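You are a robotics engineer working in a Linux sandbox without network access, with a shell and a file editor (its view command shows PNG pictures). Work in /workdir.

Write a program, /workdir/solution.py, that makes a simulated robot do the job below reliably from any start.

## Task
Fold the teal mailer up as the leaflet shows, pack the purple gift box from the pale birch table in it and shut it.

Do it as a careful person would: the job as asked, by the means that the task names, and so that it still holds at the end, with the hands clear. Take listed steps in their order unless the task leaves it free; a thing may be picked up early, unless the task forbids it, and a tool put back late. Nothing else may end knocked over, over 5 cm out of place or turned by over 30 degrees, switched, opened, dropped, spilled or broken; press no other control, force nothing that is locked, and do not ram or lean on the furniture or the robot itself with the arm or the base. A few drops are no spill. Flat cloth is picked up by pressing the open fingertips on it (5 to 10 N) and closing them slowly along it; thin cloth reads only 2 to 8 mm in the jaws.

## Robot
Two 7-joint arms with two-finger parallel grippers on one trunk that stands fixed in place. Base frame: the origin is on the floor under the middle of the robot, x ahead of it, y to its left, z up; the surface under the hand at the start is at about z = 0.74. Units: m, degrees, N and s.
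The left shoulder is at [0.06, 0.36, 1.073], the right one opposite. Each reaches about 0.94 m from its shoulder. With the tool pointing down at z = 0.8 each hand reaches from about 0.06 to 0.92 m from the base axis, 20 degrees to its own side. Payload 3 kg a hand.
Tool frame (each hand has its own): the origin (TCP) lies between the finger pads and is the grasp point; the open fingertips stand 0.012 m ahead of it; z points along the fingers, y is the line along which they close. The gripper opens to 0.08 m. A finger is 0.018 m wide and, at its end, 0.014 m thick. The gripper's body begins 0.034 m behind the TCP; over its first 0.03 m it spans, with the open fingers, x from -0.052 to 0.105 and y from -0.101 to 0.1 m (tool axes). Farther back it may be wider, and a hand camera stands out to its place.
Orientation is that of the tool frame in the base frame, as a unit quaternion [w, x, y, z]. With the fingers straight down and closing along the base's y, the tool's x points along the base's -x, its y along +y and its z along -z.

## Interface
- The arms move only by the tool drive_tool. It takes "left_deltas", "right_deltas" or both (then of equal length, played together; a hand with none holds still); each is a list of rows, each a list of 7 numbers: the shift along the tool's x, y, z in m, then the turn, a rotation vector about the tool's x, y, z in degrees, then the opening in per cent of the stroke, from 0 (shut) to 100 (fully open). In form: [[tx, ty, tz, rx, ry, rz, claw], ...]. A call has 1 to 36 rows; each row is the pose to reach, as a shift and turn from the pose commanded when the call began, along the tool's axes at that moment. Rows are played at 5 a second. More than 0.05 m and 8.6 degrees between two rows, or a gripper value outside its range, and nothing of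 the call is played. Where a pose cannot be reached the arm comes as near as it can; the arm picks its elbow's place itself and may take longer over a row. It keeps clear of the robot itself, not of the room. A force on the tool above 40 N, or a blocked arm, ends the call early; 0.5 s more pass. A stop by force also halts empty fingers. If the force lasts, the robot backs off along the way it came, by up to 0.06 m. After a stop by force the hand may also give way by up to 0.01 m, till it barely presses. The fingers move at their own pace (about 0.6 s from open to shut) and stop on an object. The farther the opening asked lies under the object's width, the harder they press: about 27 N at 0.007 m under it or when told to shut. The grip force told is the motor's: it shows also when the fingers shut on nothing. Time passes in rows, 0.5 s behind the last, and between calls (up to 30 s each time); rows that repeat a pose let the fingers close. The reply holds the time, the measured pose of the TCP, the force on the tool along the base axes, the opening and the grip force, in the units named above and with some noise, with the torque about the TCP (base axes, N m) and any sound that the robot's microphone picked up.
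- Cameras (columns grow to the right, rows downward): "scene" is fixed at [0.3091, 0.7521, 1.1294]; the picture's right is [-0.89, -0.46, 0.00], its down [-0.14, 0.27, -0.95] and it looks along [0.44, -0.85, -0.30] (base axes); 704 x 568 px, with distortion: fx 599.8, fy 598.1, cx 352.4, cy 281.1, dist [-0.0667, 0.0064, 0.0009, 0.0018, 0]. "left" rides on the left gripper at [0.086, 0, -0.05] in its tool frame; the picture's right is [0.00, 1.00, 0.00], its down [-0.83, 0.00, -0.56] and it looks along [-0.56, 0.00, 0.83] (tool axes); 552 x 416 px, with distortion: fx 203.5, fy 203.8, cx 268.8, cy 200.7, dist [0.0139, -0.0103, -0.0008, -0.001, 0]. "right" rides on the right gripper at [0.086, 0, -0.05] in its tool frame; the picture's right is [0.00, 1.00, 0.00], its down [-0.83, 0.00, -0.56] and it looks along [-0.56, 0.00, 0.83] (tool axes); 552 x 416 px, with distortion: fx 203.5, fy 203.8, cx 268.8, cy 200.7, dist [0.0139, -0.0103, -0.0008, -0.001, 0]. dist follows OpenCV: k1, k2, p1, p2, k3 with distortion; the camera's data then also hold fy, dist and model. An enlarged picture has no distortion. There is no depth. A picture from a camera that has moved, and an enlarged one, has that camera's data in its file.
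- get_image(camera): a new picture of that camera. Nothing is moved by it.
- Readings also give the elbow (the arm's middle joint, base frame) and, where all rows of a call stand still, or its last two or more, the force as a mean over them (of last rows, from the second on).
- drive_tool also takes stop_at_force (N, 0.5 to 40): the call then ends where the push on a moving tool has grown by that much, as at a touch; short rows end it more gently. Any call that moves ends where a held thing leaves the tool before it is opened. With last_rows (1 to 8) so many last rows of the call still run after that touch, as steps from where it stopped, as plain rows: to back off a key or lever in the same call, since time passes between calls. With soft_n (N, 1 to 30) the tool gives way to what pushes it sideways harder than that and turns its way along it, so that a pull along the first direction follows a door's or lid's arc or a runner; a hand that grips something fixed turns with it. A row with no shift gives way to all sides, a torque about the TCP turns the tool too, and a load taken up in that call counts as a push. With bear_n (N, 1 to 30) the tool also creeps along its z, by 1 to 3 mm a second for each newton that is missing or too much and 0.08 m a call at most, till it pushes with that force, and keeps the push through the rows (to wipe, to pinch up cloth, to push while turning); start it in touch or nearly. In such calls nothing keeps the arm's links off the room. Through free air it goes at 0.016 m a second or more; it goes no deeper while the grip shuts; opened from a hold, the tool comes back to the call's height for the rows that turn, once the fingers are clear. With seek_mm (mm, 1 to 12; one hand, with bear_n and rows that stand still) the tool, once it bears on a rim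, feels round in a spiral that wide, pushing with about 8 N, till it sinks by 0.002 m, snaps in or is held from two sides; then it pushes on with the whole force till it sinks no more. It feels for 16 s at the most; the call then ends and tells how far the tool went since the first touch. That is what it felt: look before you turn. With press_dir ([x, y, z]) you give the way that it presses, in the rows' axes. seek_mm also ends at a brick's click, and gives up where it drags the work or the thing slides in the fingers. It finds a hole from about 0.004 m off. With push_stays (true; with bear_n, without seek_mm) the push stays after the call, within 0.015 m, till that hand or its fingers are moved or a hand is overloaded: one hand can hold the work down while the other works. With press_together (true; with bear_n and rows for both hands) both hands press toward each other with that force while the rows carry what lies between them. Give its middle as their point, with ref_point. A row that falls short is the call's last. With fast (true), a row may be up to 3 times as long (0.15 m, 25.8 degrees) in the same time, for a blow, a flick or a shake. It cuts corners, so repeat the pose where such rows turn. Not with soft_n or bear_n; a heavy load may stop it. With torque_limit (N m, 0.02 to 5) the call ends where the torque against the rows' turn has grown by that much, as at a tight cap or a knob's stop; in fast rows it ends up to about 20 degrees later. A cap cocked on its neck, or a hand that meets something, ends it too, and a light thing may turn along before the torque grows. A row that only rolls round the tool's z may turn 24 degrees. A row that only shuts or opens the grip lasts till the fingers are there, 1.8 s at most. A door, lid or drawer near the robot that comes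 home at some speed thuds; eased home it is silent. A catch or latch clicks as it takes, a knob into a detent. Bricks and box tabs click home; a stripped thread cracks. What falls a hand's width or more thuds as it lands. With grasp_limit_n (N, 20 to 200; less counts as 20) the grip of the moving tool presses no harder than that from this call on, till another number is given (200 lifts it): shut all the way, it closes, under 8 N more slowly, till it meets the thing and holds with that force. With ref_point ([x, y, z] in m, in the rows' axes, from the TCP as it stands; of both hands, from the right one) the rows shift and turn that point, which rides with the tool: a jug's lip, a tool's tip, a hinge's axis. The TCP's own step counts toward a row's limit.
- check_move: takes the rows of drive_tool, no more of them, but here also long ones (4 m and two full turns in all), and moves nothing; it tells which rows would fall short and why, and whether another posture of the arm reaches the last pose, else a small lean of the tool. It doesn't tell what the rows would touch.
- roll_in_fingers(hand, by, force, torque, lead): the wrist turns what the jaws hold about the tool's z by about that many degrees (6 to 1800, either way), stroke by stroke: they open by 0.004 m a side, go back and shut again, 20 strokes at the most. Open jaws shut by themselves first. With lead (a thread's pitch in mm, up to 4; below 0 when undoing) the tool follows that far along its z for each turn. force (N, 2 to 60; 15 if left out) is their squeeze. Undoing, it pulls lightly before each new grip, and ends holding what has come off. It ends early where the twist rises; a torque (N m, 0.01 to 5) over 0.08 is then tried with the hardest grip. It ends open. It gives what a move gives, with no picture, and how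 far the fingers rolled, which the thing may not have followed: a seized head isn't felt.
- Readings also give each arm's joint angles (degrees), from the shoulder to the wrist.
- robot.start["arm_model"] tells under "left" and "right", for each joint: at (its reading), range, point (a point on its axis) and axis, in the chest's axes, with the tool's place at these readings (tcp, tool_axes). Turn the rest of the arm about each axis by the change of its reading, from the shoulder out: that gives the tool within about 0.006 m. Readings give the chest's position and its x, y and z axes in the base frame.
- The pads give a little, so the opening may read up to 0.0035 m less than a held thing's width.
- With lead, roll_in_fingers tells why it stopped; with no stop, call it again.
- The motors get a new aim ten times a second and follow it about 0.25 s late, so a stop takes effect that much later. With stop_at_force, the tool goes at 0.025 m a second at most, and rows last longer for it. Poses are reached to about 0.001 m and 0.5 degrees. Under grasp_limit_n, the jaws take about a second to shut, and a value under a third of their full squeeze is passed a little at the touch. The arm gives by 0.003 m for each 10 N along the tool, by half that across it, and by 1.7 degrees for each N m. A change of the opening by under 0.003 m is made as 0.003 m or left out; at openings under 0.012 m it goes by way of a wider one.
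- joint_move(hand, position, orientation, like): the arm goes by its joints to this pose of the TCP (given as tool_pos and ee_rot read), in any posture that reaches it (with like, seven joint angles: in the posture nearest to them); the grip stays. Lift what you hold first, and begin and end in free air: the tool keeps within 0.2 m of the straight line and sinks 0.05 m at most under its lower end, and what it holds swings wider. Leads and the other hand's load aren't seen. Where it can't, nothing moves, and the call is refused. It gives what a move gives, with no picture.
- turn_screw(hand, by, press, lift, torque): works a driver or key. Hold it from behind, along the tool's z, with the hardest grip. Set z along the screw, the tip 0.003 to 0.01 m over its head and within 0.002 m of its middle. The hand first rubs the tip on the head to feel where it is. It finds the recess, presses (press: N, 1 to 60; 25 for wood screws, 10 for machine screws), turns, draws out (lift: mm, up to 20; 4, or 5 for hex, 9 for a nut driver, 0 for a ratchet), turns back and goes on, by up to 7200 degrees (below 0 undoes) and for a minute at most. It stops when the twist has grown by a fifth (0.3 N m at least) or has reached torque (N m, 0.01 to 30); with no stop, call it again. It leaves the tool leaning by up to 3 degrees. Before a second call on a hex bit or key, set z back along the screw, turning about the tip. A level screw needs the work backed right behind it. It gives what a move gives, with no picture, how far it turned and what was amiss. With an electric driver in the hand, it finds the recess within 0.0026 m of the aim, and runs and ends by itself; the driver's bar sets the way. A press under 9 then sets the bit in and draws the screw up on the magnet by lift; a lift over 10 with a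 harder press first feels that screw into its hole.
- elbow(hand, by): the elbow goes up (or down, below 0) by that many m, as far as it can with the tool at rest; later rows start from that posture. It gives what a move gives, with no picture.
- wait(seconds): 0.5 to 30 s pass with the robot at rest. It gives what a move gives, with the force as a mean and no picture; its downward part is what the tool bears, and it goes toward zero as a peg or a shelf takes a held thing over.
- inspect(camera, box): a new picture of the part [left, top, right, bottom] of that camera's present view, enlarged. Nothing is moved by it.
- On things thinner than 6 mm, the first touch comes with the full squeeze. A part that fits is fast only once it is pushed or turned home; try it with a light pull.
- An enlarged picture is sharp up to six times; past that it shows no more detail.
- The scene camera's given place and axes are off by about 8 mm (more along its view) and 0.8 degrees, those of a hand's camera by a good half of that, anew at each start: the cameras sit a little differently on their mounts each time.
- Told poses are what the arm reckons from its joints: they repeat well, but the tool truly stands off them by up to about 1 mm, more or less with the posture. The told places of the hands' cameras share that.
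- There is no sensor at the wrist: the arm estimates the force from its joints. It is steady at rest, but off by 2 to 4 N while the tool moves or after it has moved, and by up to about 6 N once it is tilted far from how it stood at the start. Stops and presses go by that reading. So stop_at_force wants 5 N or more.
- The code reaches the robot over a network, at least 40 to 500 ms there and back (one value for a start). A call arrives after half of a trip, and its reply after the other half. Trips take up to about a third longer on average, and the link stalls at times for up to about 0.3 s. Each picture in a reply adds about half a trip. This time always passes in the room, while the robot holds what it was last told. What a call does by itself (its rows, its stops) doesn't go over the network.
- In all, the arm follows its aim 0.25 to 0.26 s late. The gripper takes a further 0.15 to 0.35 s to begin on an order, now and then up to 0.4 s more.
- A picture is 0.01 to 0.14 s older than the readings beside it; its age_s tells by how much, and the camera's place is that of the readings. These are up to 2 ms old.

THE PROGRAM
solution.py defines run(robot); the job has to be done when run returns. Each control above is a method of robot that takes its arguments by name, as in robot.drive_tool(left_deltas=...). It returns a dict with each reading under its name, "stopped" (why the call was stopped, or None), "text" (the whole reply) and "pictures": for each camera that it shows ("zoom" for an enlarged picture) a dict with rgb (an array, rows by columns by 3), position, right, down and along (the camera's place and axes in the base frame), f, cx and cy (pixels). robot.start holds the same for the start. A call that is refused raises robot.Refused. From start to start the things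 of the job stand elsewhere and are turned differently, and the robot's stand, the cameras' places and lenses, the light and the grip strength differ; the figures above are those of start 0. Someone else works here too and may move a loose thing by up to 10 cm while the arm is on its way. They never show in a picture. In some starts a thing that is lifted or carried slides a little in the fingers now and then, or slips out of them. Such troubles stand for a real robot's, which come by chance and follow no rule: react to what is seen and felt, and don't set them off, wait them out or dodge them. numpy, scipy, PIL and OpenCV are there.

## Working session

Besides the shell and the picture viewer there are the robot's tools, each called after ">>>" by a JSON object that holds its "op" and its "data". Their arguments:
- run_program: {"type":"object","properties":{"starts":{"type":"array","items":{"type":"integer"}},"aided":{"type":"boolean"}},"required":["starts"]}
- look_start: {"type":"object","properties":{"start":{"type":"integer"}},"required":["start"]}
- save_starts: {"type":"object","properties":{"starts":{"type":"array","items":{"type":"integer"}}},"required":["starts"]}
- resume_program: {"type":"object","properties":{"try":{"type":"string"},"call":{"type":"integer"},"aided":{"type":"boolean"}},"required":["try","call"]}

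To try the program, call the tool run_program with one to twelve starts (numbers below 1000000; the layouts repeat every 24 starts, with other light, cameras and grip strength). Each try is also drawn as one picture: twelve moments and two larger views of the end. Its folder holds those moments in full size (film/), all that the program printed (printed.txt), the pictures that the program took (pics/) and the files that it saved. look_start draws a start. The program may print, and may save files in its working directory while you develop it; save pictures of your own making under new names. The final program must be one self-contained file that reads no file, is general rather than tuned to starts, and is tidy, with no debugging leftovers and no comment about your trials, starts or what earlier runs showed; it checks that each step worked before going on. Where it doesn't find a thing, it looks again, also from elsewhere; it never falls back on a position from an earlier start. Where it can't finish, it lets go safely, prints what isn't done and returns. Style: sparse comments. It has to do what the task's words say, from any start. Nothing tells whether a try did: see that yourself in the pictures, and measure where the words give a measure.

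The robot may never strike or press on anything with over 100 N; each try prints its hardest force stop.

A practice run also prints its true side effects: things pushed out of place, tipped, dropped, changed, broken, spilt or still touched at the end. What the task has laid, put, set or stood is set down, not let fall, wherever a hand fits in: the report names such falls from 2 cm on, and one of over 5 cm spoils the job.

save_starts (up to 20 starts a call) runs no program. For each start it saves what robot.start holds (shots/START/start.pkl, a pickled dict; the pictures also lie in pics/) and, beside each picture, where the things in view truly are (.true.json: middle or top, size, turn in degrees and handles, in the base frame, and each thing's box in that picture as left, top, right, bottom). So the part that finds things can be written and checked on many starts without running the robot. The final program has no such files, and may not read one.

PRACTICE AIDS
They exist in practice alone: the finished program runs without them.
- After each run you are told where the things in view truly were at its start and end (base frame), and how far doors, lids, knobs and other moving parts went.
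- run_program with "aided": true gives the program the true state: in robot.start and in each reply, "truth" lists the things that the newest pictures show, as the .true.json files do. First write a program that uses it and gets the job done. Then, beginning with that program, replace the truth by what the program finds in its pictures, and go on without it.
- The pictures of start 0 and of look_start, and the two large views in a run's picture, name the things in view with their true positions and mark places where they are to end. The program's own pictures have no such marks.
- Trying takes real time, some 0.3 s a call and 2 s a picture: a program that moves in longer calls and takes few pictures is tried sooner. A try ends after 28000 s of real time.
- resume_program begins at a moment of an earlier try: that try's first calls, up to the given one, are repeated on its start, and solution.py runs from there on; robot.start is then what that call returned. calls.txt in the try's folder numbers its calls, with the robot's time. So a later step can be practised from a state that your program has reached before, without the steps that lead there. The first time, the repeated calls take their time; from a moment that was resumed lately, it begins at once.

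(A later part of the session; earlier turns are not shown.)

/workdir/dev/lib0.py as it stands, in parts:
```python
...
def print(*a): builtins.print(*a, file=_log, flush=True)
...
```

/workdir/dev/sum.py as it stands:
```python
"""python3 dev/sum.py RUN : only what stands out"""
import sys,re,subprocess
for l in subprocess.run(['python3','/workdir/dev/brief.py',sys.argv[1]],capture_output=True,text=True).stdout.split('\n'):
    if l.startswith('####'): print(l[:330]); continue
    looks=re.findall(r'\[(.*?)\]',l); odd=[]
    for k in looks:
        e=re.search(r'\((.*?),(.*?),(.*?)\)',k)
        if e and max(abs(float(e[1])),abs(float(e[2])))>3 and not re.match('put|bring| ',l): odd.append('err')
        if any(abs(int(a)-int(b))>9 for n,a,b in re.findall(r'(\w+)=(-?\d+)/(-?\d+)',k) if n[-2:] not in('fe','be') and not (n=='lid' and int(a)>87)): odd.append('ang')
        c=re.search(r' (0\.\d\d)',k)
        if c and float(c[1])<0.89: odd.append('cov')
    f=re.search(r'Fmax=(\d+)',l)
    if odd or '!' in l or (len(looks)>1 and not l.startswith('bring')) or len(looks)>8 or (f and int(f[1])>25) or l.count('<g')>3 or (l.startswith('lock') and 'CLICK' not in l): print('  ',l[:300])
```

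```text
truly, parts that move: teal mailer left lid wing turns from 90 (shut) to 0 (open) degrees: 0 at the start, -10.8 to 172 on the way, 103.4 at the end; teal mailer tuck flap turns from 90 (shut) to 0 (open) degrees: -0 at the start, -0 to 128.8 on the way, 87.9 at the end; teal mailer lid turns from 90 (shut) to 0 (open) degrees: -0 at the start, -79.7 to 91.5 on the way, 91.5 at the end; teal mailer left back ear turns from 90 (shut) to 0 (open) degrees: 0 at the start, 0 to 143.6 on the way, 89.4 at the end; teal mailer back wall turns from 90 (shut) to 0 (open) degrees: -0 at the start, -0.1 to 135.6 on the way, 90.9 at the end; teal mailer right lid wing turns from 90 (shut) to 0 (open) degrees: 0 at the start, -0.1 to 172 on the way, 93.4 at the end; teal mailer left front ear turns from 90 (shut) to 0 (open) degrees: -0 at the start, -8.9 to 143.7 on the way, 89.4 at the end; teal mailer left inner wall turns from 90 (shut) to 0 (open) degrees: 0 at the start, 0 to 106.5 on the way, 90.3 at the end
Done 315 759.1

start 28: the program ran to its end; ended at 730 s after 306 calls; force stops 0; side effects: none; picture: runs/087_start28/film.png
truly, at the start (base frame, m): teal mailer middle [0.682, 0.096, 0.741], turned -35.0 degrees; gift box middle [0.699, -0.107, 0.75], turned -55.0 degrees; teal mailer inside top [0.684, 0.1, 0.742], turned -35.0 degrees; teal mailer left inner wall middle [0.553, 0.185, 0.741], turned to 0.0 degrees (shut 90.0, open 0.0); teal mailer left wall top middle [0.573, 0.171, 0.741], turned to 0.0 degrees (shut 90.0, open 0.0); teal mailer left back ear middle [0.636, 0.215, 0.741], turned to 0.0 degrees (shut 90.0, open 0.0); teal mailer left outer wall middle [0.593, 0.158, 0.741], turned to -0.0 degrees (shut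 90.0, open 0.0); teal mailer left lid wing middle [0.689, 0.271, 0.741], turned to 0.0 degrees (shut 90.0, open 0.0); teal mailer left front ear middle [0.555, 0.097, 0.741], turned to -0.0 degrees (shut 90.0, open 0.0); gift box middle [0.69, 0.4, 0.75], turned 5.0 degrees; teal mailer back wall middle [0.723, 0.156, 0.741], turned to -0.0 degrees (shut 90.0, open 0.0); teal mailer front wall middle [0.641, 0.036, 0.741], turned to 0.0 degrees (shut 90.0, open 0.0); gift box middle [0.69, -0.28, 0.75], turned 3.0 degrees; teal mailer lid middle [0.764, 0.216, 0.741], turned to -0.0 degrees (shut 90.0, open 0.0); teal mailer right front ear middle [0.728, -0.022, 0.741], turned to -0.0 degrees (shut 90.0, open 0.0); teal mailer tuck flap middle [0.803, 0.272, 0.741], turned to -0.0 degrees (shut 90.0, open 0.0)
truly, at the end (base frame, m): teal mailer middle [0.58, -0.014, 0.741], turned -86.0 degrees; gift box middle [0.579, -0.014, 0.752], turned -86.0 degrees; teal mailer inside top [0.584, -0.014, 0.742], turned -86.0 degrees; teal mailer right wall top middle [0.586, -0.097, 0.785], turned to 89.5 degrees (shut 90.0, open 0.0); teal mailer left wall top middle [0.573, 0.07, 0.785], turned to 89.9 degrees (shut 90.0, open 0.0); teal mailer right outer wall middle [0.586, -0.1, 0.763], turned to 89.4 degrees (shut 90.0, open 0.0); teal mailer right lid wing middle [0.584, -0.09, 0.767], turned to 94.2 degrees (shut 90.0, open 0.0); teal mailer right inner wall middle [0.586, -0.095, 0.764], turned to 89.6 degrees (shut 90.0, open 0.0); teal mailer left outer wall middle [0.573, 0.072, 0.763], turned to 89.4 degrees (shut 90.0, open 0.0); teal mailer left inner wall middle [0.573, 0.067, 0.764], turned to 89.2 degrees (shut 90.0, open 0.0); teal mailer left lid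 wing middle [0.573, 0.06, 0.768], turned to 103.4 degrees (shut 90.0, open 0.0); gift box middle [0.69, -0.28, 0.75], turned 3.0 degrees; teal mailer lid middle [0.58, -0.014, 0.783], turned to 91.4 degrees (shut 90.0, open 0.0); teal mailer front wall middle [0.529, -0.018, 0.763], turned to 89.4 degrees (shut 90.0, open 0.0); teal mailer tuck flap middle [0.531, -0.018, 0.762], turned to 87.9 degrees (shut 90.0, open 0.0); gift box middle [0.69, 0.4, 0.75], turned 5.0 degrees
truly, parts that move: teal mailer left inner wall turns from 90 (shut) to 0 (open) degrees: 0 at the start, 0 to 107.1 on the way, 89.2 at the end; teal mailer left wall top turns from 90 (shut) to 0 (open) degrees: 0 at the start, -0.2 to 99.6 on the way, 89.9 at the end; teal mailer left back ear turns from 90 (shut) to 0 (open) degrees: 0 at the start, 0 to 142.3 on the way, 89.4 at the end; teal mailer left outer wall turns from 90 (shut) to 0 (open) degrees: -0 at the start, -0 to 90.5 on the way, 89.4 at the end; teal mailer left lid wing turns from 90 (shut) to 0 (open) degrees: 0 at the start, -11.4 to 172 on the way, 103.4 at the end; teal mailer left front ear turns from 90 (shut) to 0 (open) degrees: -0 at the start, -9.9 to 143.7 on the way, 89.4 at the end; teal mailer back wall turns from 90 (shut) to 0 (open) degrees: -0 at the start, -0.1 to 136.4 on the way, 90.9 at the end; teal mailer front wall turns from 90 (shut) to 0 (open) degrees: 0 at the start, 0 to 142.2 on the way, 89.4 at the end
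Done 306 730.2

start 29: the program ran to its end; ended at 780 s after 316 calls; force stops 0; side effects: none; picture: runs/087_start29/film.png
truly, at the start (base frame, m): teal mailer middle [0.633, 0.043, 0.741], turned -97.0 degrees; gift box middle [0.748, -0.186, 0.75], turned 98.0 degrees; teal mailer inside top [0.637, 0.043, 0.742], turned -97.0 degrees; gift box middle [0.69, -0.33, 0.75], turned 3.0 degrees; teal mailer right inner wall middle [0.613, -0.111, 0.741], turned to 0.0 degrees (shut 90.0, open 0.0); teal mailer right wall top middle [0.616, -0.088, 0.741], turned to 0.0 degrees (shut 90.0, open 0.0); teal mailer right back ear middle [0.69, -0.07, 0.741], turned to 0.0 degrees (shut 90.0, open 0.0); teal mailer right outer wall middle [0.619, -0.064, 0.741], turned to -0.0 degrees (shut 90.0, open 0.0); teal mailer left inner wall middle [0.654, 0.198, 0.741], turned to 0.0 degrees (shut 90.0, open 0.0); teal mailer left front ear middle [0.576, 0.157, 0.741], turned to -0.0 degrees (shut 90.0, open 0.0); teal mailer left wall top middle [0.65, 0.174, 0.741], turned to 0.0 degrees (shut 90.0, open 0.0); teal mailer left outer wall middle [0.647, 0.15, 0.741], turned to -0.0 degrees (shut 90.0, open 0.0); teal mailer right lid wing middle [0.767, -0.068, 0.741], turned to 0.0 degrees (shut 90.0, open 0.0); teal mailer right front ear middle [0.549, -0.052, 0.741], turned to -0.0 degrees (shut 90.0, open 0.0); gift box middle [0.69, 0.35, 0.75], turned 5.0 degrees; teal mailer left back ear middle [0.718, 0.138, 0.741], turned to 0.0 degrees (shut 90.0, open 0.0)
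truly, at the end (base frame, m): teal mailer middle [0.58, -0.014, 0.741], turned -86.0 degrees; gift box middle [0.58, -0.015, 0.752], turned 94.0 degrees; teal mailer inside top [0.584, -0.014, 0.742], turned -86.0 degrees; teal mailer right wall top middle [0.586, -0.098, 0.785], turned to 92.6 degrees (shut 90.0, open 0.0); teal mailer left wall top middle [0.575, 0.069, 0.785], turned to 89.3 degrees (shut 90.0, open 0.0); teal mailer right outer wall middle [0.586, -0.1, 0.763], turned to 89.4 degrees (shut 90.0, open 0.0); teal mailer right lid wing middle [0.584, -0.091, 0.767], turned to 93.4 degrees (shut 90.0, open 0.0); teal mailer right inner wall middle [0.586, -0.095, 0.763], turned to 86.5 degrees (shut 90.0, open 0.0); teal mailer left outer wall middle [0.575, 0.072, 0.763], turned to 89.4 degrees (shut 90.0, open 0.0); teal mailer left inner wall middle [0.575, 0.066, 0.764], turned to 89.7 degrees (shut 90.0, open 0.0); teal mailer left lid wing middle [0.574, 0.059, 0.768], turned to 103.4 degrees (shut 90.0, open 0.0); gift box middle [0.69, -0.33, 0.75], turned 3.0 degrees; gift box middle [0.69, 0.35, 0.75], turned 5.0 degrees; teal mailer lid middle [0.581, -0.014, 0.783], turned to 91.5 degrees (shut 90.0, open 0.0); teal mailer front wall middle [0.529, -0.018, 0.763], turned to 89.4 degrees (shut 90.0, open 0.0); teal mailer tuck flap middle [0.531, -0.018, 0.762], turned to 87.9 degrees (shut 90.0, open 0.0)
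truly, parts that move: teal mailer right inner wall turns from 90 (shut) to 0 (open) degrees: 0 at the start, 0 to 107.1 on the way, 86.5 at the end; teal mailer right wall top turns from 90 (shut) to 0 (open) degrees: 0 at the start, -0.2 to 98.2 on the way, 92.6 at the end; teal mailer right back ear turns from 90 (shut) to 0 (open) degrees: 0 at the start, -0.7 to 142.3 on the way, 89.4 at the end; teal mailer right outer wall turns from 90 (shut) to 0 (open) degrees: -0 at the start, -0 to 90.6 on the way, 89.4 at the end; teal mailer left inner wall turns from 90 (shut) to 0 (open) degrees: 0 at the start, 0 to 104.6 on the way, 89.7 at the end; teal mailer left front ear turns from 90 (shut) to 0 (open) degrees: -0 at the start, -9.4 to 144.5 on the way, 89.4 at the end; teal mailer left wall top turns from 90 (shut) to 0 (open) degrees: 0 at the start, -0.2 to 97.4 on the way, 89.3 at the end; teal mailer left outer wall turns from 90 (shut) to 0 (open) degrees: -0 at the start, -0.1 to 90.5 on the way, 89.4 at the end
Done 316 780.2

start 33: the program ran to its end; ended at 791 s after 317 calls; force stops 1, the hardest at 40 N; side effects: none; picture: runs/087_start33/film.png
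truly, at the start (base frame, m): teal mailer middle [0.706, 0.19, 0.741], turned 34.0 degrees; gift box middle [0.635, -0.076, 0.75], turned -76.0 degrees; teal mailer inside top [0.703, 0.193, 0.742], turned 34.0 degrees; teal mailer tuck flap middle [0.587, 0.367, 0.741], turned to -0.0 degrees (shut 90.0, open 0.0); teal mailer lid middle [0.625, 0.31, 0.741], turned to -0.0 degrees (shut 90.0, open 0.0); teal mailer left lid wing middle [0.546, 0.26, 0.741], turned to 0.0 degrees (shut 90.0, open 0.0); gift box middle [0.74, -0.18, 0.75], turned 3.0 degrees; teal mailer right lid wing middle [0.701, 0.364, 0.741], turned to 0.0 degrees (shut 90.0, open 0.0); teal mailer back wall middle [0.665, 0.251, 0.741], turned to -0.0 degrees (shut 90.0, open 0.0); teal mailer left back ear middle [0.579, 0.191, 0.741], turned to 0.0 degrees (shut 90.0, open 0.0); teal mailer left front ear middle [0.658, 0.072, 0.741], turned to -0.0 degrees (shut 90.0, open 0.0); teal mailer left inner wall middle [0.576, 0.103, 0.741], turned to 0.0 degrees (shut 90.0, open 0.0); teal mailer right back ear middle [0.753, 0.308, 0.741], turned to 0.0 degrees (shut 90.0, open 0.0); teal mailer left wall top middle [0.596, 0.116, 0.741], turned to 0.0 degrees (shut 90.0, open 0.0); gift box middle [0.74, 0.5, 0.75], turned 5.0 degrees; teal mailer left outer wall middle [0.616, 0.13, 0.741], turned to -0.0 degrees (shut 90.0, open 0.0)
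truly, at the end (base frame, m): teal mailer middle [0.64, -0.013, 0.741], turned -84.0 degrees; gift box middle [0.641, -0.014, 0.752], turned -84.0 degrees; teal mailer inside top [0.644, -0.013, 0.742], turned -84.0 degrees; teal mailer right wall top middle [0.649, -0.097, 0.785], turned to 88.4 degrees (shut 90.0, open 0.0); teal mailer left wall top middle [0.631, 0.07, 0.785], turned to 89.1 degrees (shut 90.0, open 0.0); teal mailer right outer wall middle [0.649, -0.099, 0.763], turned to 89.4 degrees (shut 90.0, open 0.0); teal mailer right lid wing middle [0.647, -0.089, 0.767], turned to 94.4 degrees (shut 90.0, open 0.0); teal mailer right inner wall middle [0.649, -0.094, 0.764], turned to 90.6 degrees (shut 90.0, open 0.0); teal mailer left outer wall middle [0.63, 0.072, 0.763], turned to 89.4 degrees (shut 90.0, open 0.0); teal mailer left inner wall middle [0.631, 0.067, 0.764], turned to 90.0 degrees (shut 90.0, open 0.0); teal mailer left lid wing middle [0.63, 0.06, 0.768], turned to 103.4 degrees (shut 90.0, open 0.0); gift box middle [0.74, -0.18, 0.75], turned 3.0 degrees; teal mailer lid middle [0.64, -0.013, 0.783], turned to 91.3 degrees (shut 90.0, open 0.0); teal mailer front wall middle [0.589, -0.019, 0.763], turned to 89.4 degrees (shut 90.0, open 0.0); teal mailer tuck flap middle [0.591, -0.019, 0.762], turned to 88.1 degrees (shut 90.0, open 0.0); teal mailer back wall middle [0.69, -0.008, 0.763], turned to 91.1 degrees (shut 90.0, open 0.0)
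truly, parts that move: teal mailer tuck flap turns from 90 (shut) to 0 (open) degrees: -0 at the start, -0 to 127.5 on the way, 88.1 at the end; teal mailer lid turns from 90 (shut) to 0 (open) degrees: -0 at the start, -80.3 to 91.3 on the way, 91.3 at the end; teal mailer left lid wing turns from 90 (shut) to 0 (open) degrees: 0 at the start, -9.8 to 172 on the way, 103.4 at the end; teal mailer right lid wing turns from 90 (shut) to 0 (open) degrees: 0 at the start, -0.5 to 172 on the way, 94.4 at the end; teal mailer back wall turns from 90 (shut) to 0 (open) degrees: -0 at the start, -0.1 to 137.2 on the way, 91.1 at the end; teal mailer left back ear turns from 90 (shut) to 0 (open) degrees: 0 at the start, -0.3 to 143.7 on the way, 89.4 at the end; teal mailer left front ear turns from 90 (shut) to 0 (open) degrees: -0 at the start, -11.3 to 142 on the way, 89.4 at the end; teal mailer left inner wall turns from 90 (shut) to 0 (open) degrees: 0 at the start, 0 to 107.3 on the way, 90 at the end
Done 317 790.7

start 34: the program ran to its end; ended at 794 s after 316 calls; force stops 0; side effects: none; picture: runs/087_start34/film.png
truly, at the start (base frame, m): teal mailer middle [0.663, 0.238, 0.741], turned -52.0 degrees; gift box middle [0.815, -0.001, 0.75], turned -89.0 degrees; teal mailer inside top [0.666, 0.24, 0.742], turned -52.0 degrees; teal mailer left inner wall middle [0.568, 0.362, 0.741], turned to 0.0 degrees (shut 90.0, open 0.0); teal mailer left wall top middle [0.582, 0.343, 0.741], turned to 0.0 degrees (shut 90.0, open 0.0); teal mailer left front ear middle [0.542, 0.278, 0.741], turned to -0.0 degrees (shut 90.0, open 0.0); teal mailer left outer wall middle [0.597, 0.324, 0.741], turned to -0.0 degrees (shut 90.0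, open 0.0); teal mailer left back ear middle [0.655, 0.365, 0.741], turned to 0.0 degrees (shut 90.0, open 0.0); teal mailer front wall middle [0.605, 0.194, 0.741], turned to 0.0 degrees (shut 90.0, open 0.0); teal mailer left lid wing middle [0.723, 0.402, 0.741], turned to 0.0 degrees (shut 90.0, open 0.0); teal mailer back wall middle [0.721, 0.283, 0.741], turned to -0.0 degrees (shut 90.0, open 0.0); gift box middle [0.74, 0.5, 0.75], turned 5.0 degrees; teal mailer lid middle [0.777, 0.326, 0.741], turned to -0.0 degrees (shut 90.0, open 0.0); teal mailer right front ear middle [0.67, 0.111, 0.741], turned to -0.0 degrees (shut 90.0, open 0.0); teal mailer right outer wall middle [0.729, 0.153, 0.741], turned to -0.0 degrees (shut 90.0, open 0.0); teal mailer tuck flap middle [0.832, 0.368, 0.741], turned to -0.0 degrees (shut 90.0, open 0.0)
truly, at the end (base frame, m): teal mailer middle [0.63, -0.009, 0.741], turned -87.0 degrees; gift box middle [0.631, -0.011, 0.752], turned -88.0 degrees; teal mailer inside top [0.634, -0.009, 0.742], turned -87.0 degrees; teal mailer right wall top middle [0.635, -0.093, 0.785], turned to 87.2 degrees (shut 90.0, open 0.0); teal mailer left wall top middle [0.626, 0.074, 0.785], turned to 89.3 degrees (shut 90.0, open 0.0); teal mailer right outer wall middle [0.635, -0.095, 0.763], turned to 89.4 degrees (shut 90.0, open 0.0); teal mailer right lid wing middle [0.633, -0.086, 0.767], turned to 94.1 degrees (shut 90.0, open 0.0); teal mailer right inner wall middle [0.635, -0.09, 0.764], turned to 91.9 degrees (shut 90.0, open 0.0); teal mailer left outer wall middle [0.626, 0.076, 0.763], turned to 89.4 degrees (shut 90.0, open 0.0); teal mailer left inner wall middle [0.626, 0.071, 0.764], turned to 89.7 degrees (shut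 90.0, open 0.0); teal mailer left lid wing middle [0.625, 0.064, 0.768], turned to 103.2 degrees (shut 90.0, open 0.0); gift box middle [0.74, -0.18, 0.75], turned 3.0 degrees; teal mailer lid middle [0.631, -0.009, 0.783], turned to 91.3 degrees (shut 90.0, open 0.0); teal mailer front wall middle [0.579, -0.012, 0.763], turned to 89.4 degrees (shut 90.0, open 0.0); teal mailer tuck flap middle [0.581, -0.012, 0.762], turned to 88.1 degrees (shut 90.0, open 0.0); teal mailer back wall middle [0.681, -0.007, 0.763], turned to 91.1 degrees (shut 90.0, open 0.0)
truly, parts that move: teal mailer left inner wall turns from 90 (shut) to 0 (open) degrees: 0 at the start, 0 to 103.6 on the way, 89.7 at the end; teal mailer left wall top turns from 90 (shut) to 0 (open) degrees: 0 at the start, -0.2 to 100.4 on the way, 89.3 at the end; teal mailer left front ear turns from 90 (shut) to 0 (open) degrees: -0 at the start, -9.9 to 141.8 on the way, 89.4 at the end; teal mailer left outer wall turns from 90 (shut) to 0 (open) degrees: -0 at the start, -0 to 90.5 on the way, 89.4 at the end; teal mailer left back ear turns from 90 (shut) to 0 (open) degrees: 0 at the start, 0 to 141.6 on the way, 89.4 at the end; teal mailer front wall turns from 90 (shut) to 0 (open) degrees: 0 at the start, 0 to 142.2 on the way, 89.4 at the end; teal mailer left lid wing turns from 90 (shut) to 0 (open) degrees: 0 at the start, -10.8 to 172 on the way, 103.2 at the end; teal mailer back wall turns from 90 (shut) to 0 (open) degrees: -0 at the start, -0.1 to 135.5 on the way, 91.1 at the end
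Done 316 794.2

start 35: the program ran to its end; ended at 758 s after 321 calls; force stops 0; side effects: none; picture: runs/087_start35/film.png
truly, at the start (base frame, m): teal mailer middle [0.676, -0.016, 0.741], turned 173.0 degrees; gift box middle [0.64, -0.297, 0.75], turned 82.0 degrees; teal mailer inside top [0.675, -0.02, 0.742], turned 173.0 degrees; teal mailer right front ear middle [0.581, 0.068, 0.741], turned to -0.0 degrees (shut 90.0, open 0.0); teal mailer right outer wall middle [0.569, -0.002, 0.741], turned to -0.0 degrees (shut 90.0, open 0.0); teal mailer right wall top middle [0.545, 0.001, 0.741], turned to -0.0 degrees (shut 90.0, open 0.0); teal mailer right inner wall middle [0.521, 0.004, 0.741], turned to -0.0 degrees (shut 90.0, open 0.0); teal mailer front wall middle [0.685, 0.056, 0.741], turned to 0.0 degrees (shut 90.0, open 0.0); teal mailer right lid wing middle [0.564, -0.15, 0.741], turned to 0.0 degrees (shut 90.0, open 0.0); teal mailer tuck flap middle [0.648, -0.228, 0.741], turned to -0.0 degrees (shut 90.0, open 0.0); teal mailer right back ear middle [0.562, -0.073, 0.741], turned to 0.0 degrees (shut 90.0, open 0.0); teal mailer lid middle [0.657, -0.16, 0.741], turned to -0.0 degrees (shut 90.0, open 0.0); teal mailer back wall middle [0.666, -0.088, 0.741], turned to -0.0 degrees (shut 90.0, open 0.0); teal mailer left front ear middle [0.789, 0.041, 0.741], turned to -0.0 degrees (shut 90.0, open 0.0); gift box middle [0.74, -0.33, 0.75], turned 3.0 degrees; teal mailer left outer wall middle [0.783, -0.03, 0.741], turned to -0.0 degrees (shut 90.0, open 0.0)
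truly, at the end (base frame, m): teal mailer middle [0.63, -0.015, 0.741], turned -85.0 degrees; gift box middle [0.632, -0.016, 0.752], turned 95.0 degrees; teal mailer inside top [0.634, -0.015, 0.742], turned -85.0 degrees; teal mailer right wall top middle [0.638, -0.098, 0.785], turned to 88.4 degrees (shut 90.0, open 0.0); teal mailer left wall top middle [0.623, 0.068, 0.785], turned to 89.0 degrees (shut 90.0, open 0.0); teal mailer right outer wall middle [0.638, -0.101, 0.763], turned to 89.4 degrees (shut 90.0, open 0.0); teal mailer right lid wing middle [0.636, -0.091, 0.767], turned to 94.1 degrees (shut 90.0, open 0.0); teal mailer right inner wall middle [0.638, -0.096, 0.764], turned to 90.6 degrees (shut 90.0, open 0.0); teal mailer left outer wall middle [0.622, 0.071, 0.763], turned to 89.4 degrees (shut 90.0, open 0.0); teal mailer left inner wall middle [0.623, 0.066, 0.764], turned to 90.0 degrees (shut 90.0, open 0.0); teal mailer left lid wing middle [0.622, 0.058, 0.768], turned to 103.3 degrees (shut 90.0, open 0.0); gift box middle [0.74, -0.33, 0.75], turned 3.0 degrees; gift box middle [0.74, 0.35, 0.75], turned 5.0 degrees; teal mailer lid middle [0.631, -0.015, 0.783], turned to 91.5 degrees (shut 90.0, open 0.0); teal mailer front wall middle [0.579, -0.02, 0.763], turned to 89.4 degrees (shut 90.0, open 0.0); teal mailer tuck flap middle [0.582, -0.02, 0.762], turned to 87.9 degrees (shut 90.0, open 0.0)
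truly, parts that move: teal mailer right front ear turns from 90 (shut) to 0 (open) degrees: -0 at the start, -8.4 to 142.3 on the way, 89.4 at the end; teal mailer right outer wall turns from 90 (shut) to 0 (open) degrees: -0 at the start, -0.1 to 90.5 on the way, 89.4 at the end; teal mailer right wall top turns from 90 (shut) to 0 (open) degrees: -0 at the start, -0.1 to 96.9 on the way, 88.4 at the end; teal mailer right inner wall turns from 90 (shut) to 0 (open) degrees: -0 at the start, -0 to 108.3 on the way, 90.6 at the end; teal mailer front wall turns from 90 (shut) to 0 (open) degrees: 0 at the start, 0 to 141.5 on the way, 89.4 at the end; teal mailer right lid wing turns from 90 (shut) to 0 (open) degrees: 0 at the start, 0 to 172 on the way, 94.1 at the end; teal mailer tuck flap turns from 90 (shut) to 0 (open) degrees: -0 at the start, -0 to 127.6 on the way, 87.9 at the end; teal mailer right back ear turns from 90 (shut) to 0 (open) degrees: 0 at the start, 0 to 143.1 on the way, 89.4 at the end
Done 321 758.1

start 36: the program ran to its end; ended at 884 s after 302 calls; force stops 1, the hardest at 40 N; side effects: none; picture: runs/087_start36/film.png
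truly, at the start (base frame, m): teal mailer middle [0.652, 0.009, 0.741], turned -89.0 degrees; gift box middle [0.713, -0.206, 0.75], turned -157.0 degrees; teal mailer inside top [0.656, 0.009, 0.742], turned -89.0 degrees; gift box middle [0.69, -0.33, 0.75], turned 3.0 degrees; teal mailer left front ear middle [0.579, 0.113, 0.741], turned to -0.0 degrees (shut 90.0, open 0.0); teal mailer right inner wall middle [0.654, -0.147, 0.741], turned to 0.0 degrees (shut 90.0, open 0.0); teal mailer left inner wall middle [0.649, 0.165, 0.741], turned to 0.0 degrees (shut 90.0, open 0.0); teal mailer left wall top middle [0.649, 0.142, 0.741], turned to 0.0 degrees (shut 90.0, open 0.0); teal mailer right wall top middle [0.654, -0.123, 0.741], turned to 0.0 degrees (shut 90.0, open 0.0); teal mailer left outer wall middle [0.65, 0.117, 0.741], turned to -0.0 degrees (shut 90.0, open 0.0); teal mailer right front ear middle [0.582, -0.097, 0.741], turned to -0.0 degrees (shut 90.0, open 0.0); teal mailer right outer wall middle [0.653, -0.099, 0.741], turned to -0.0 degrees (shut 90.0, open 0.0); teal mailer front wall middle [0.579, 0.008, 0.741], turned to 0.0 degrees (shut 90.0, open 0.0); teal mailer right back ear middle [0.725, -0.095, 0.741], turned to 0.0 degrees (shut 90.0, open 0.0); gift box middle [0.69, 0.35, 0.75], turned 5.0 degrees; teal mailer left back ear middle [0.721, 0.116, 0.741], turned to 0.0 degrees (shut 90.0, open 0.0)
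truly, at the end (base frame, m): teal mailer middle [0.586, -0.012, 0.741], turned -83.0 degrees; gift box middle [0.586, -0.013, 0.752], turned -85.0 degrees; teal mailer inside top [0.59, -0.012, 0.742], turned -83.0 degrees; teal mailer right wall top middle [0.596, -0.095, 0.785], turned to 90.0 degrees (shut 90.0, open 0.0); teal mailer left wall top middle [0.576, 0.071, 0.785], turned to 88.9 degrees (shut 90.0, open 0.0); teal mailer right outer wall middle [0.596, -0.098, 0.763], turned to 89.4 degrees (shut 90.0, open 0.0); teal mailer right lid wing middle [0.594, -0.088, 0.767], turned to 95.4 degrees (shut 90.0, open 0.0); teal mailer right inner wall middle [0.596, -0.093, 0.764], turned to 89.1 degrees (shut 90.0, open 0.0); teal mailer left outer wall middle [0.576, 0.073, 0.763], turned to 89.4 degrees (shut 90.0, open 0.0); teal mailer left inner wall middle [0.577, 0.068, 0.764], turned to 90.2 degrees (shut 90.0, open 0.0); teal mailer left lid wing middle [0.576, 0.061, 0.768], turned to 103.4 degrees (shut 90.0, open 0.0); gift box middle [0.69, -0.33, 0.75], turned 3.0 degrees; gift box middle [0.69, 0.35, 0.75], turned 5.0 degrees; teal mailer lid middle [0.587, -0.012, 0.783], turned to 91.3 degrees (shut 90.0, open 0.0); teal mailer front wall middle [0.535, -0.018, 0.763], turned to 89.4 degrees (shut 90.0, open 0.0); teal mailer tuck flap middle [0.537, -0.018, 0.762], turned to 88.1 degrees (shut 90.0, open 0.0)
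truly, parts that move: teal mailer left front ear turns from 90 (shut) to 0 (open) degrees: -0 at the start, -7.8 to 141.3 on the way, 89.4 at the end; teal mailer right inner wall turns from 90 (shut) to 0 (open) degrees: 0 at the start, 0 to 108.2 on the way, 89.1 at the end; teal mailer left inner wall turns from 90 (shut) to 0 (open) degrees: 0 at the start, 0 to 106.3 on the way, 90.2 at the end; teal mailer left wall top turns from 90 (shut) to 0 (open) degrees: 0 at the start, -0.2 to 97.4 on the way, 88.9 at the end; teal mailer right wall top turns from 90 (shut) to 0 (open) degrees: 0 at the start, -0.2 to 98.3 on the way, 90 at the end; teal mailer left outer wall turns from 90 (shut) to 0 (open) degrees: -0 at the start, -0 to 90.5 on the way, 89.4 at the end; teal mailer right front ear turns from 90 (shut) to 0 (open) degrees: -0 at the start, -7.8 to 141.1 on the way, 89.4 at the end; teal mailer right outer wall turns from 90 (shut) to 0 (open) degrees: -0 at the start, -0 to 90.6 on the way, 89.4 at the end
Done 302 884.1

start 37: the program ran to its end; ended at 759 s after 300 calls; force stops 0; side effects: none; picture: runs/087_start37/film.png
truly, at the start (base frame, m): teal mailer middle [0.673, -0.001, 0.741], turned -23.0 degrees; gift box middle [0.664, -0.166, 0.75], turned 49.0 degrees; teal mailer inside top [0.674, 0.002, 0.742], turned -23.0 degrees; teal mailer left lid wing middle [0.644, 0.171, 0.741], turned to 0.0 degrees (shut 90.0, open 0.0); teal mailer left back ear middle [0.604, 0.105, 0.741], turned to 0.0 degrees (shut 90.0, open 0.0); teal mailer lid middle [0.729, 0.132, 0.741], turned to -0.0 degrees (shut 90.0, open 0.0); teal mailer left wall top middle [0.551, 0.05, 0.741], turned to -0.0 degrees (shut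 90.0, open 0.0); teal mailer left outer wall middle [0.573, 0.041, 0.741], turned to -0.0 degrees (shut 90.0, open 0.0); teal mailer back wall middle [0.701, 0.066, 0.741], turned to -0.0 degrees (shut 90.0, open 0.0); teal mailer left inner wall middle [0.529, 0.059, 0.741], turned to -0.0 degrees (shut 90.0, open 0.0); teal mailer tuck flap middle [0.756, 0.195, 0.741], turned to -0.0 degrees (shut 90.0, open 0.0); gift box middle [0.74, 0.35, 0.75], turned 5.0 degrees; gift box middle [0.74, -0.33, 0.75], turned 3.0 degrees; teal mailer left front ear middle [0.548, -0.026, 0.741], turned to -0.0 degrees (shut 90.0, open 0.0); teal mailer right lid wing middle [0.816, 0.098, 0.741], turned to 0.0 degrees (shut 90.0, open 0.0); teal mailer front wall middle [0.644, -0.068, 0.741], turned to 0.0 degrees (shut 90.0, open 0.0)
truly, at the end (base frame, m): teal mailer middle [0.634, -0.019, 0.741], turned -85.0 degrees; gift box middle [0.635, -0.021, 0.752], turned 95.0 degrees; teal mailer inside top [0.638, -0.019, 0.742], turned -85.0 degrees; teal mailer right wall top middle [0.642, -0.103, 0.785], turned to 87.1 degrees (shut 90.0, open 0.0); teal mailer left wall top middle [0.626, 0.064, 0.785], turned to 88.2 degrees (shut 90.0, open 0.0); teal mailer right outer wall middle [0.642, -0.105, 0.763], turned to 89.4 degrees (shut 90.0, open 0.0); teal mailer right lid wing middle [0.64, -0.095, 0.767], turned to 94.5 degrees (shut 90.0, open 0.0); teal mailer right inner wall middle [0.641, -0.1, 0.764], turned to 92.0 degrees (shut 90.0, open 0.0); teal mailer left outer wall middle [0.626, 0.067, 0.763], turned to 89.4 degrees (shut 90.0, open 0.0); teal mailer left inner wall middle [0.627, 0.061, 0.764], turned to 90.8 degrees (shut 90.0, open 0.0); teal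 mailer left lid wing middle [0.626, 0.054, 0.768], turned to 103.3 degrees (shut 90.0, open 0.0); gift box middle [0.74, -0.33, 0.75], turned 3.0 degrees; gift box middle [0.74, 0.35, 0.75], turned 5.0 degrees; teal mailer lid middle [0.634, -0.019, 0.783], turned to 91.5 degrees (shut 90.0, open 0.0); teal mailer front wall middle [0.583, -0.024, 0.763], turned to 89.4 degrees (shut 90.0, open 0.0); teal mailer tuck flap middle [0.585, -0.024, 0.762], turned to 87.9 degrees (shut 90.0, open 0.0)
truly, parts that move: teal mailer left lid wing turns from 90 (shut) to 0 (open) degrees: 0 at the start, -9.8 to 172 on the way, 103.3 at the end; teal mailer left back ear turns from 90 (shut) to 0 (open) degrees: 0 at the start, 0 to 142.7 on the way, 89.4 at the end; teal mailer lid turns from 90 (shut) to 0 (open) degrees: -0 at the start, -79.9 to 91.5 on the way, 91.5 at the end; teal mailer left wall top turns from 90 (shut) to 0 (open) degrees: -0 at the start, -0.2 to 99.6 on the way, 88.2 at the end; teal mailer left outer wall turns from 90 (shut) to 0 (open) degrees: -0 at the start, -0 to 90.6 on the way, 89.4 at the end; teal mailer back wall turns from 90 (shut) to 0 (open) degrees: -0 at the start, -0.1 to 135.6 on the way, 90.9 at the end; teal mailer left inner wall turns from 90 (shut) to 0 (open) degrees: -0 at the start, -0 to 105.9 on the way, 90.8 at the end; teal mailer tuck flap turns from 90 (shut) to 0 (open) degrees: -0 at the start, -0 to 130.6 on the way, 87.9 at the end
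Done 300 758.5
```

```bash
cd /workdir; tail -32 runs/087_start24/log.txt | cut -c1-215 | grep -v " joint "; for s in 26 27 28 29 33 34 35 36 37; do python3 dev/sum.py 087_start$s | cut -c1-250; done
```

```text
#110 t=279.1 drive n=14 l p=[0.5392 0.1411 0.7597] F=[-0.1, 0.4, 0.5] w=0.0499 g=0.0 q=[-51  76  68 125 -87  55 -20] 
#111 t=280.9 drive n=5 l p=[0.5392 0.1414 0.7548] F=[-1.2, 1.7, 9.9] w=0.0499 g=0.0 q=[-51  76  67 124 -87  54 -20] 
#112 t=283.8 drive n=11 r p=[ 0.4651 -0.1715  0.8394] F=[-0.6, 1.2, 1.8] w=0.0 g=21.8 q=[-73  72  75 146 -86  45 -13] 
#113 t=285.4 drive n=4 r p=[ 0.4642 -0.1316  0.7688] F=[-0.5, -1.3, -0.1] w=0.0 g=21.4 q=[-61  77  65 139 -99  42  -4] 
#114 t=291.5 drive n=27 r p=[ 0.5185 -0.0753  0.7633] F=[0.5, -1.7, 2.6] w=0.0 g=21.4 q=[-39  81  71 112 -65  68 -93] 
#115 t=299.2 wait n=0 l p=[0.5394 0.1412 0.7548] F=[-1.1, 0.8, 10.0] w=0.0499 g=0.1 q=[-51  76  67 124 -87  54 -20] r p=[ 0.5186 -0.0752  0.7631] F=[0.6, -1.6, 2.7] w=0.0 g=21.8 q=[-39  81  71 112 -65  68 -93] 
#116 t=302.2 drive n=11 r p=[ 0.533  -0.1409  0.8448] F=[0.5, -0.9, 1.9] w=0.0 g=22.4 q=[-50  75  79 117 -58  75 -98] 
#117 t=305.0 drive n=10 r p=[ 0.6235 -0.1285  0.7675] F=[-0.4, 0.0, 1.0] w=0.0 g=21.3 q=[-45  79  66 108 -67  49 -51] 
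#118 t=311.1 drive n=27 r p=[ 0.5621 -0.0712  0.7664] F=[-0.6, 0.3, -0.8] w=0.0 g=21.6 q=[ -32   63   61  122 -107   49   91] 
#119 t=318.9 wait n=0 l p=[0.5395 0.141  0.7548] F=[-0.7, 0.3, 9.8] w=0.0499 g=0.0 q=[-50  76  67 124 -87  54 -20] r p=[ 0.5623 -0.0713  0.7663] F=[-0.6, 0.4, -1.3] w=0.0 g=21.8 q=[ -32   63   60  121 -107   49   91
#120 t=322.0 drive n=12 r p=[ 0.5539 -0.14    0.85  ] F=[-1.1, -0.2, -0.8] w=0.0 g=21.8 q=[-51  52  69 133 -96  39  66] 
#121 t=325.0 drive n=11 l p=[0.5202 0.2503 1.0398] F=[-0.5, -0.5, 1.0] w=0.0799 g=0.2 q=[-88  70 107 140 -62  65  -6] r p=[ 0.5198 -0.2496  1.0396] F=[0.0, -0.1, 0.1] w=0.0796 g=0.1 q=[-89  67 107 141 -60  62  -8] 
   look obs16 0.97 true=(0.538,-0.002,-90.0) err=(0.4,0.0,0.1) lfe=84/81 lbe=84/84 rfe=82/81 rbe=87/87
== move the mailer (call 124, t=325.0) STATE {'front': 86.12925, 'back': 75.47013, 'lid': -27.53677, 'left front ear': 81.0, 'left back ear': 84.0, 'right front ear': 81.0, 'right back ear': 87.0, 'x': 0.53845, 'y':
#125 t=332.3 drive n=18 l p=[ 0.4865 -0.0323  0.7671] F=[-0.4, 0.6, 1.5] w=0.0365 g=0.0 q=[-19  69  65 113 -78  60  -4] 
#126 t=334.6 drive n=6 l p=[ 0.4865 -0.032   0.7682] F=[-0.5, 0.7, 3.8] w=0.0015 g=27.8 q=[-19  69  65 113 -78  60  -4] 
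#127 t=336.4 drive n=5 l p=[ 0.4545 -0.0236  0.7676] F=[-1.3, -0.3, 2.2] w=0.0015 g=28.0 q=[-21  67  65 118 -79  59  -7] 
#128 t=338.7 drive n=6 l p=[ 0.4544 -0.0238  0.7681] F=[-1.8, -0.7, 2.9] w=0.0354 g=0.0 q=[-21  67  65 119 -79  59  -7] 
#129 t=342.5 drive n=15 l p=[0.5204 0.25   1.0399] F=[0.6, -0.5, 0.7] w=0.0801 g=0.0 q=[-88  70 107 140 -62  65  -7] r p=[ 0.5201 -0.2496  1.0399] F=[-0.5, -0.8, -0.6] w=0.0796 g=0.0 q=[-89  67 107 141 -60  62  -8] 
#132 t=346.9 drive n=10 l p=[0.5202 0.3003 1.0301] F=[-0.9, -0.3, 0.1] w=0.0013 g=28.2 q=[-90  50 107 134 -49  73  44] r p=[ 0.5205 -0.2197  1.0307] F=[-0.8, -0.4, 0.0] w=0.0 g=19.6 q=[-80  42 105 132 -44  68  50] 
#137 t=356.1 drive n=10 l p=[0.5202 0.25   1.0402] F=[-0.3, -0.7, 0.4] w=0.0801 g=0.1 q=[-88  70 107 140 -63  65  -6] r p=[ 0.5202 -0.2504  1.0396] F=[-0.4, 1.0, -0.4] w=0.0799 g=0.0 q=[-88  71 107 140 -63  66  -6] 
#142 t=362.1 drive n=10 l p=[0.5999 0.3808 1.0299] F=[-0.1, -0.4, -0.8] w=0.0013 g=28.3 q=[-83  52  96 120 -53  76  34] r p=[ 0.6001 -0.3     1.0302] F=[-0.4, -0.8, -0.5] w=0.0 g=21.5 q=[-74  50  95 119 -51  75  42]
#147 t=369.9 drive n=10 l p=[0.5195 0.2498 1.0402] F=[0.4, -1.2, 0.1] w=0.0801 g=0.1 q=[-89  68 107 141 -61  64  -7] r p=[ 0.5197 -0.2503  1.0403] F=[0.0, -0.3, -1.2] w=0.0801 g=0.0 q=[-89  69 107 140 -62  64  -7] 
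   LOST obs17 0.00/0.00/0.00 true=(0.577,0.291,-60.0) err=(-38.6,-293.0,-29.9) fro=52/86 bac=65/75 lid=-22/-28 lfe=84/81 lbe=84/84 rfe=81/81 rbe=86/87
#### 087_start26 Done 314 885.6
#### 087_start27 Done 315 759.1
#### 087_start28 Done 306 730.2
#### 087_start29 Done 316 780.2
#### 087_start33 Done 317 790.7
   lock the right side @148: !passed its limit#158 CLICK#167 [20 0.96 (2.0,-0.7,-0.1) fro=88/89 bac=87/89 lid=-25/-28 rfe=89/89 rbe=89/89 ro=89/89 rt=89/89 ri=90/89] Fmax=27
#### 087_start34 Done 316 794.2
#### 087_start35 Done 321 758.1
#### 087_start36 Done 302 884.1
   lock the right side @145: CLICK#155 !passed its limit#155 [20 0.96 (2.1,-0.6,0.4) fro=89/89 bac=88/89 lid=-26/-28 rfe=89/89 rbe=89/89 ro=89/90 rt=90/89 ri=89/89]
#### 087_start37 Done 300 758.5
```

View /workdir/runs/087_start24/film.png

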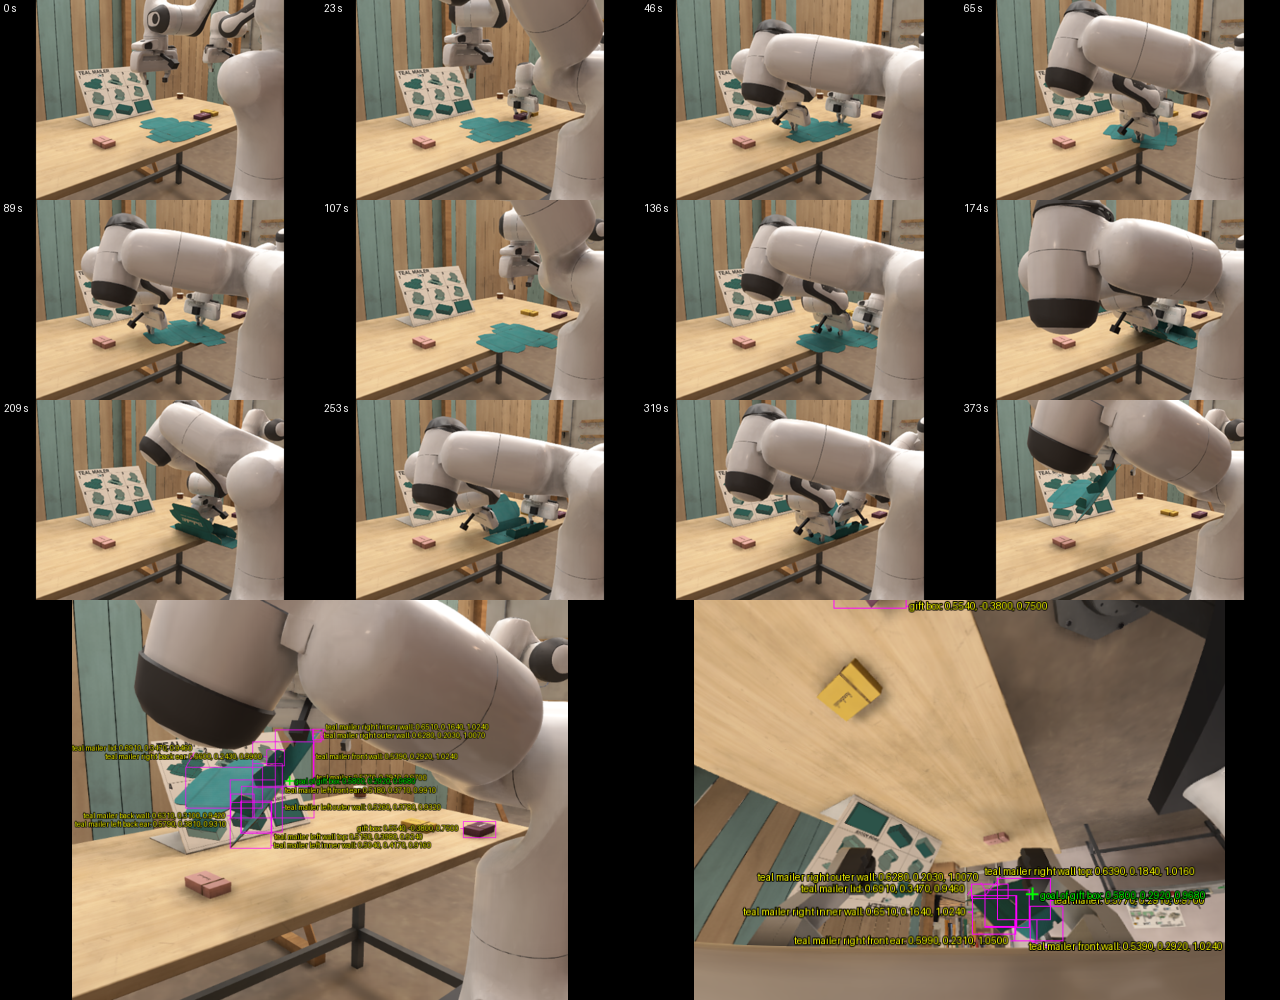

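```bash
cd /workdir && ls runs/087_start24/pics/*.png | tail -16; python3 -c "
import cv2,glob,numpy as np
fs=sorted(glob.glob('runs/087_start24/pics/*.png'))
fs=[f for f in fs if int(f.split('/')[-1][:3])>0][-10:]
sel=[f for f in fs if 'zoom' not in f][:4]
print(sel)
cv2.imwrite('tmp/m.png',np.vstack([np.hstack([cv2.resize(cv2.imread(f),(552,416)) for f in sel[i:i+2]]) for i in (0,2)]))"
```

```text
runs/087_start24/pics/137_zoom.png
runs/087_start24/pics/138_zoom.png
runs/087_start24/pics/139_zoom.png
runs/087_start24/pics/155_zoom.png
runs/087_start24/pics/156_zoom.png
runs/087_start24/pics/157_zoom.png
runs/087_start24/pics/164_zoom.png
runs/087_start24/pics/165_zoom.png
runs/087_start24/pics/169_left.png
runs/087_start24/pics/170_right.png
runs/087_start24/pics/175_zoom.png
runs/087_start24/pics/176_zoom.png
runs/087_start24/pics/180_left.png
runs/087_start24/pics/181_right.png
runs/087_start24/pics/185_zoom.png
runs/087_start24/pics/186_zoom.png
['runs/087_start24/pics/169_left.png', 'runs/087_start24/pics/170_right.png', 'runs/087_start24/pics/180_left.png', 'runs/087_start24/pics/181_right.png']
```

View /workdir/tmp/m.png

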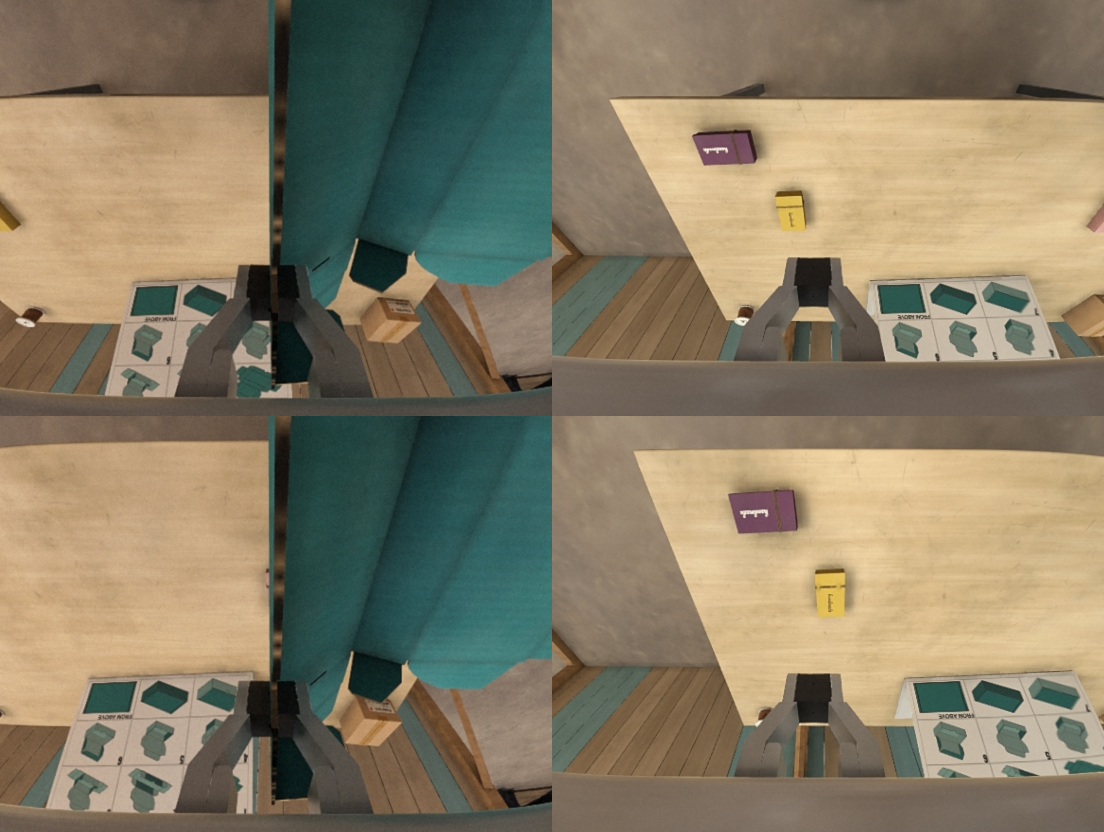

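```bash
cd /workdir && tail -22 runs/069_start0/log.txt | cut -c1-170 | grep -v " joint "; echo; grep -n "" runs/087_start24/calls.txt | sed -n '154,164p'; for f in runs/08[67]*/log.txt runs/07[56]*/log.txt; do awk '/== move the mailer/{c=0;on=1;next} on&&/drive/{c++; if(c==2||c==4){match($0,/F=\[[^]]*\] w=[0-9.]*/); printf "%s ", substr($0,RSTART,RLENGTH)}; if(c==4){on=0; print ""}}' $f; done | awk '{print $4, $8}' | sort | uniq -c | sort -k2 | awk '{printf "%s:%s/%s ", $1,$2,$3}'
```

```text
   look obs23 0.74/0.89 true=(0.453,0.036,-98.0) err=(139.2,-22.7,179.5) fro=79/89 lfe=83/89 lbe=84/89 lo=47/108 lt=36/89 li=64/89 rfe=75/89 rbe=83/89 ro=41/90 rt=50/89 r
#255 t=567.1 drive n=28 l p=[0.6482 0.035  0.7671] F=[-1.1, 0.6, -0.7] w=0.0363 g=0.1 q=[ 29  47   0  96   1  37 110] 
#256 t=569.2 drive n=6 l p=[0.6482 0.035  0.7671] F=[-1.1, 0.6, -0.6] w=0.0 g=20.6 q=[ 29  47   0  96   0  37 110] 
#257 t=576.0 drive n=31 l p=[ 0.5286 -0.0298  0.7669] F=[-1.3, 0.2, -0.3] w=0.0 g=20.1 q=[ 11  44  29 110 -36  35 -28] 
#258 t=578.4 drive n=6 l p=[ 0.5286 -0.0298  0.767 ] F=[-1.3, 0.3, -0.3] w=0.0359 g=0.0 q=[ 11  44  29 110 -36  35 -27] 
#259 t=582.0 drive n=15 l p=[0.5192 0.2502 1.0402] F=[-0.5, -1.0, -0.4] w=0.0799 g=0.0 q=[-20 -18  29 144  35  44 -75] r p=[ 0.5193 -0.2496  1.0402] F=[-0.2, 0.3, -0.4] w
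#263 t=589.8 drive n=10 l p=[0.5205 0.2998 1.0303] F=[-1.0, -0.9, -0.4] w=0.0 g=21.2 q=[-89  51 107 134 -50  74  45] r p=[ 0.5195 -0.2198  1.0303] F=[0.0, -1.6, -0.1] w=0
#268 t=597.7 drive n=10 l p=[0.5196 0.25   1.0404] F=[-0.1, 0.2, -1.5] w=0.0799 g=0.1 q=[-88  71 107 140 -63  65  -6] r p=[ 0.5195 -0.2499  1.0398] F=[0.7, 1.0, -1.0] w=0
#273 t=603.0 drive n=10 l p=[0.5998 0.3797 1.0303] F=[0.0, 0.3, -0.8] w=0.0 g=20.6 q=[-83  52  96 119 -53  77  34] r p=[ 0.6001 -0.3002  1.0299] F=[0.2, 0.3, 1.0] w=0.0 g
#278 t=610.4 drive n=10 l p=[0.5199 0.2501 1.0403] F=[-0.5, -0.4, -1.6] w=0.0799 g=0.1 q=[-89  69 107 141 -61  64  -7] r p=[ 0.5195 -0.2499  1.0406] F=[0.9, 0.2, -1.1] w=
   LOST obs24 0.00/0.50/0.49 true=(0.377,-0.094,-59.0) err=(215.2,107.3,140.5)

1:w=0.0015/w=0.0354 4:w=0.0016/w=0.0356 16:w=0.0017/w=0.0357 4:w=0.0017/w=0.0358 8:w=0.0018/w=0.0356 20:w=0.0018/w=0.0357 8:w=0.0018/w=0.0358 12:w=0.0018/w=0.036 8:w=0.0019/w=0.0357 16:w=0.0019/w=0.0358 4:w=0.0019/w=0.0359 4:w=0.0019/w=0.036 1:w=0.002/w=0.0359 
```

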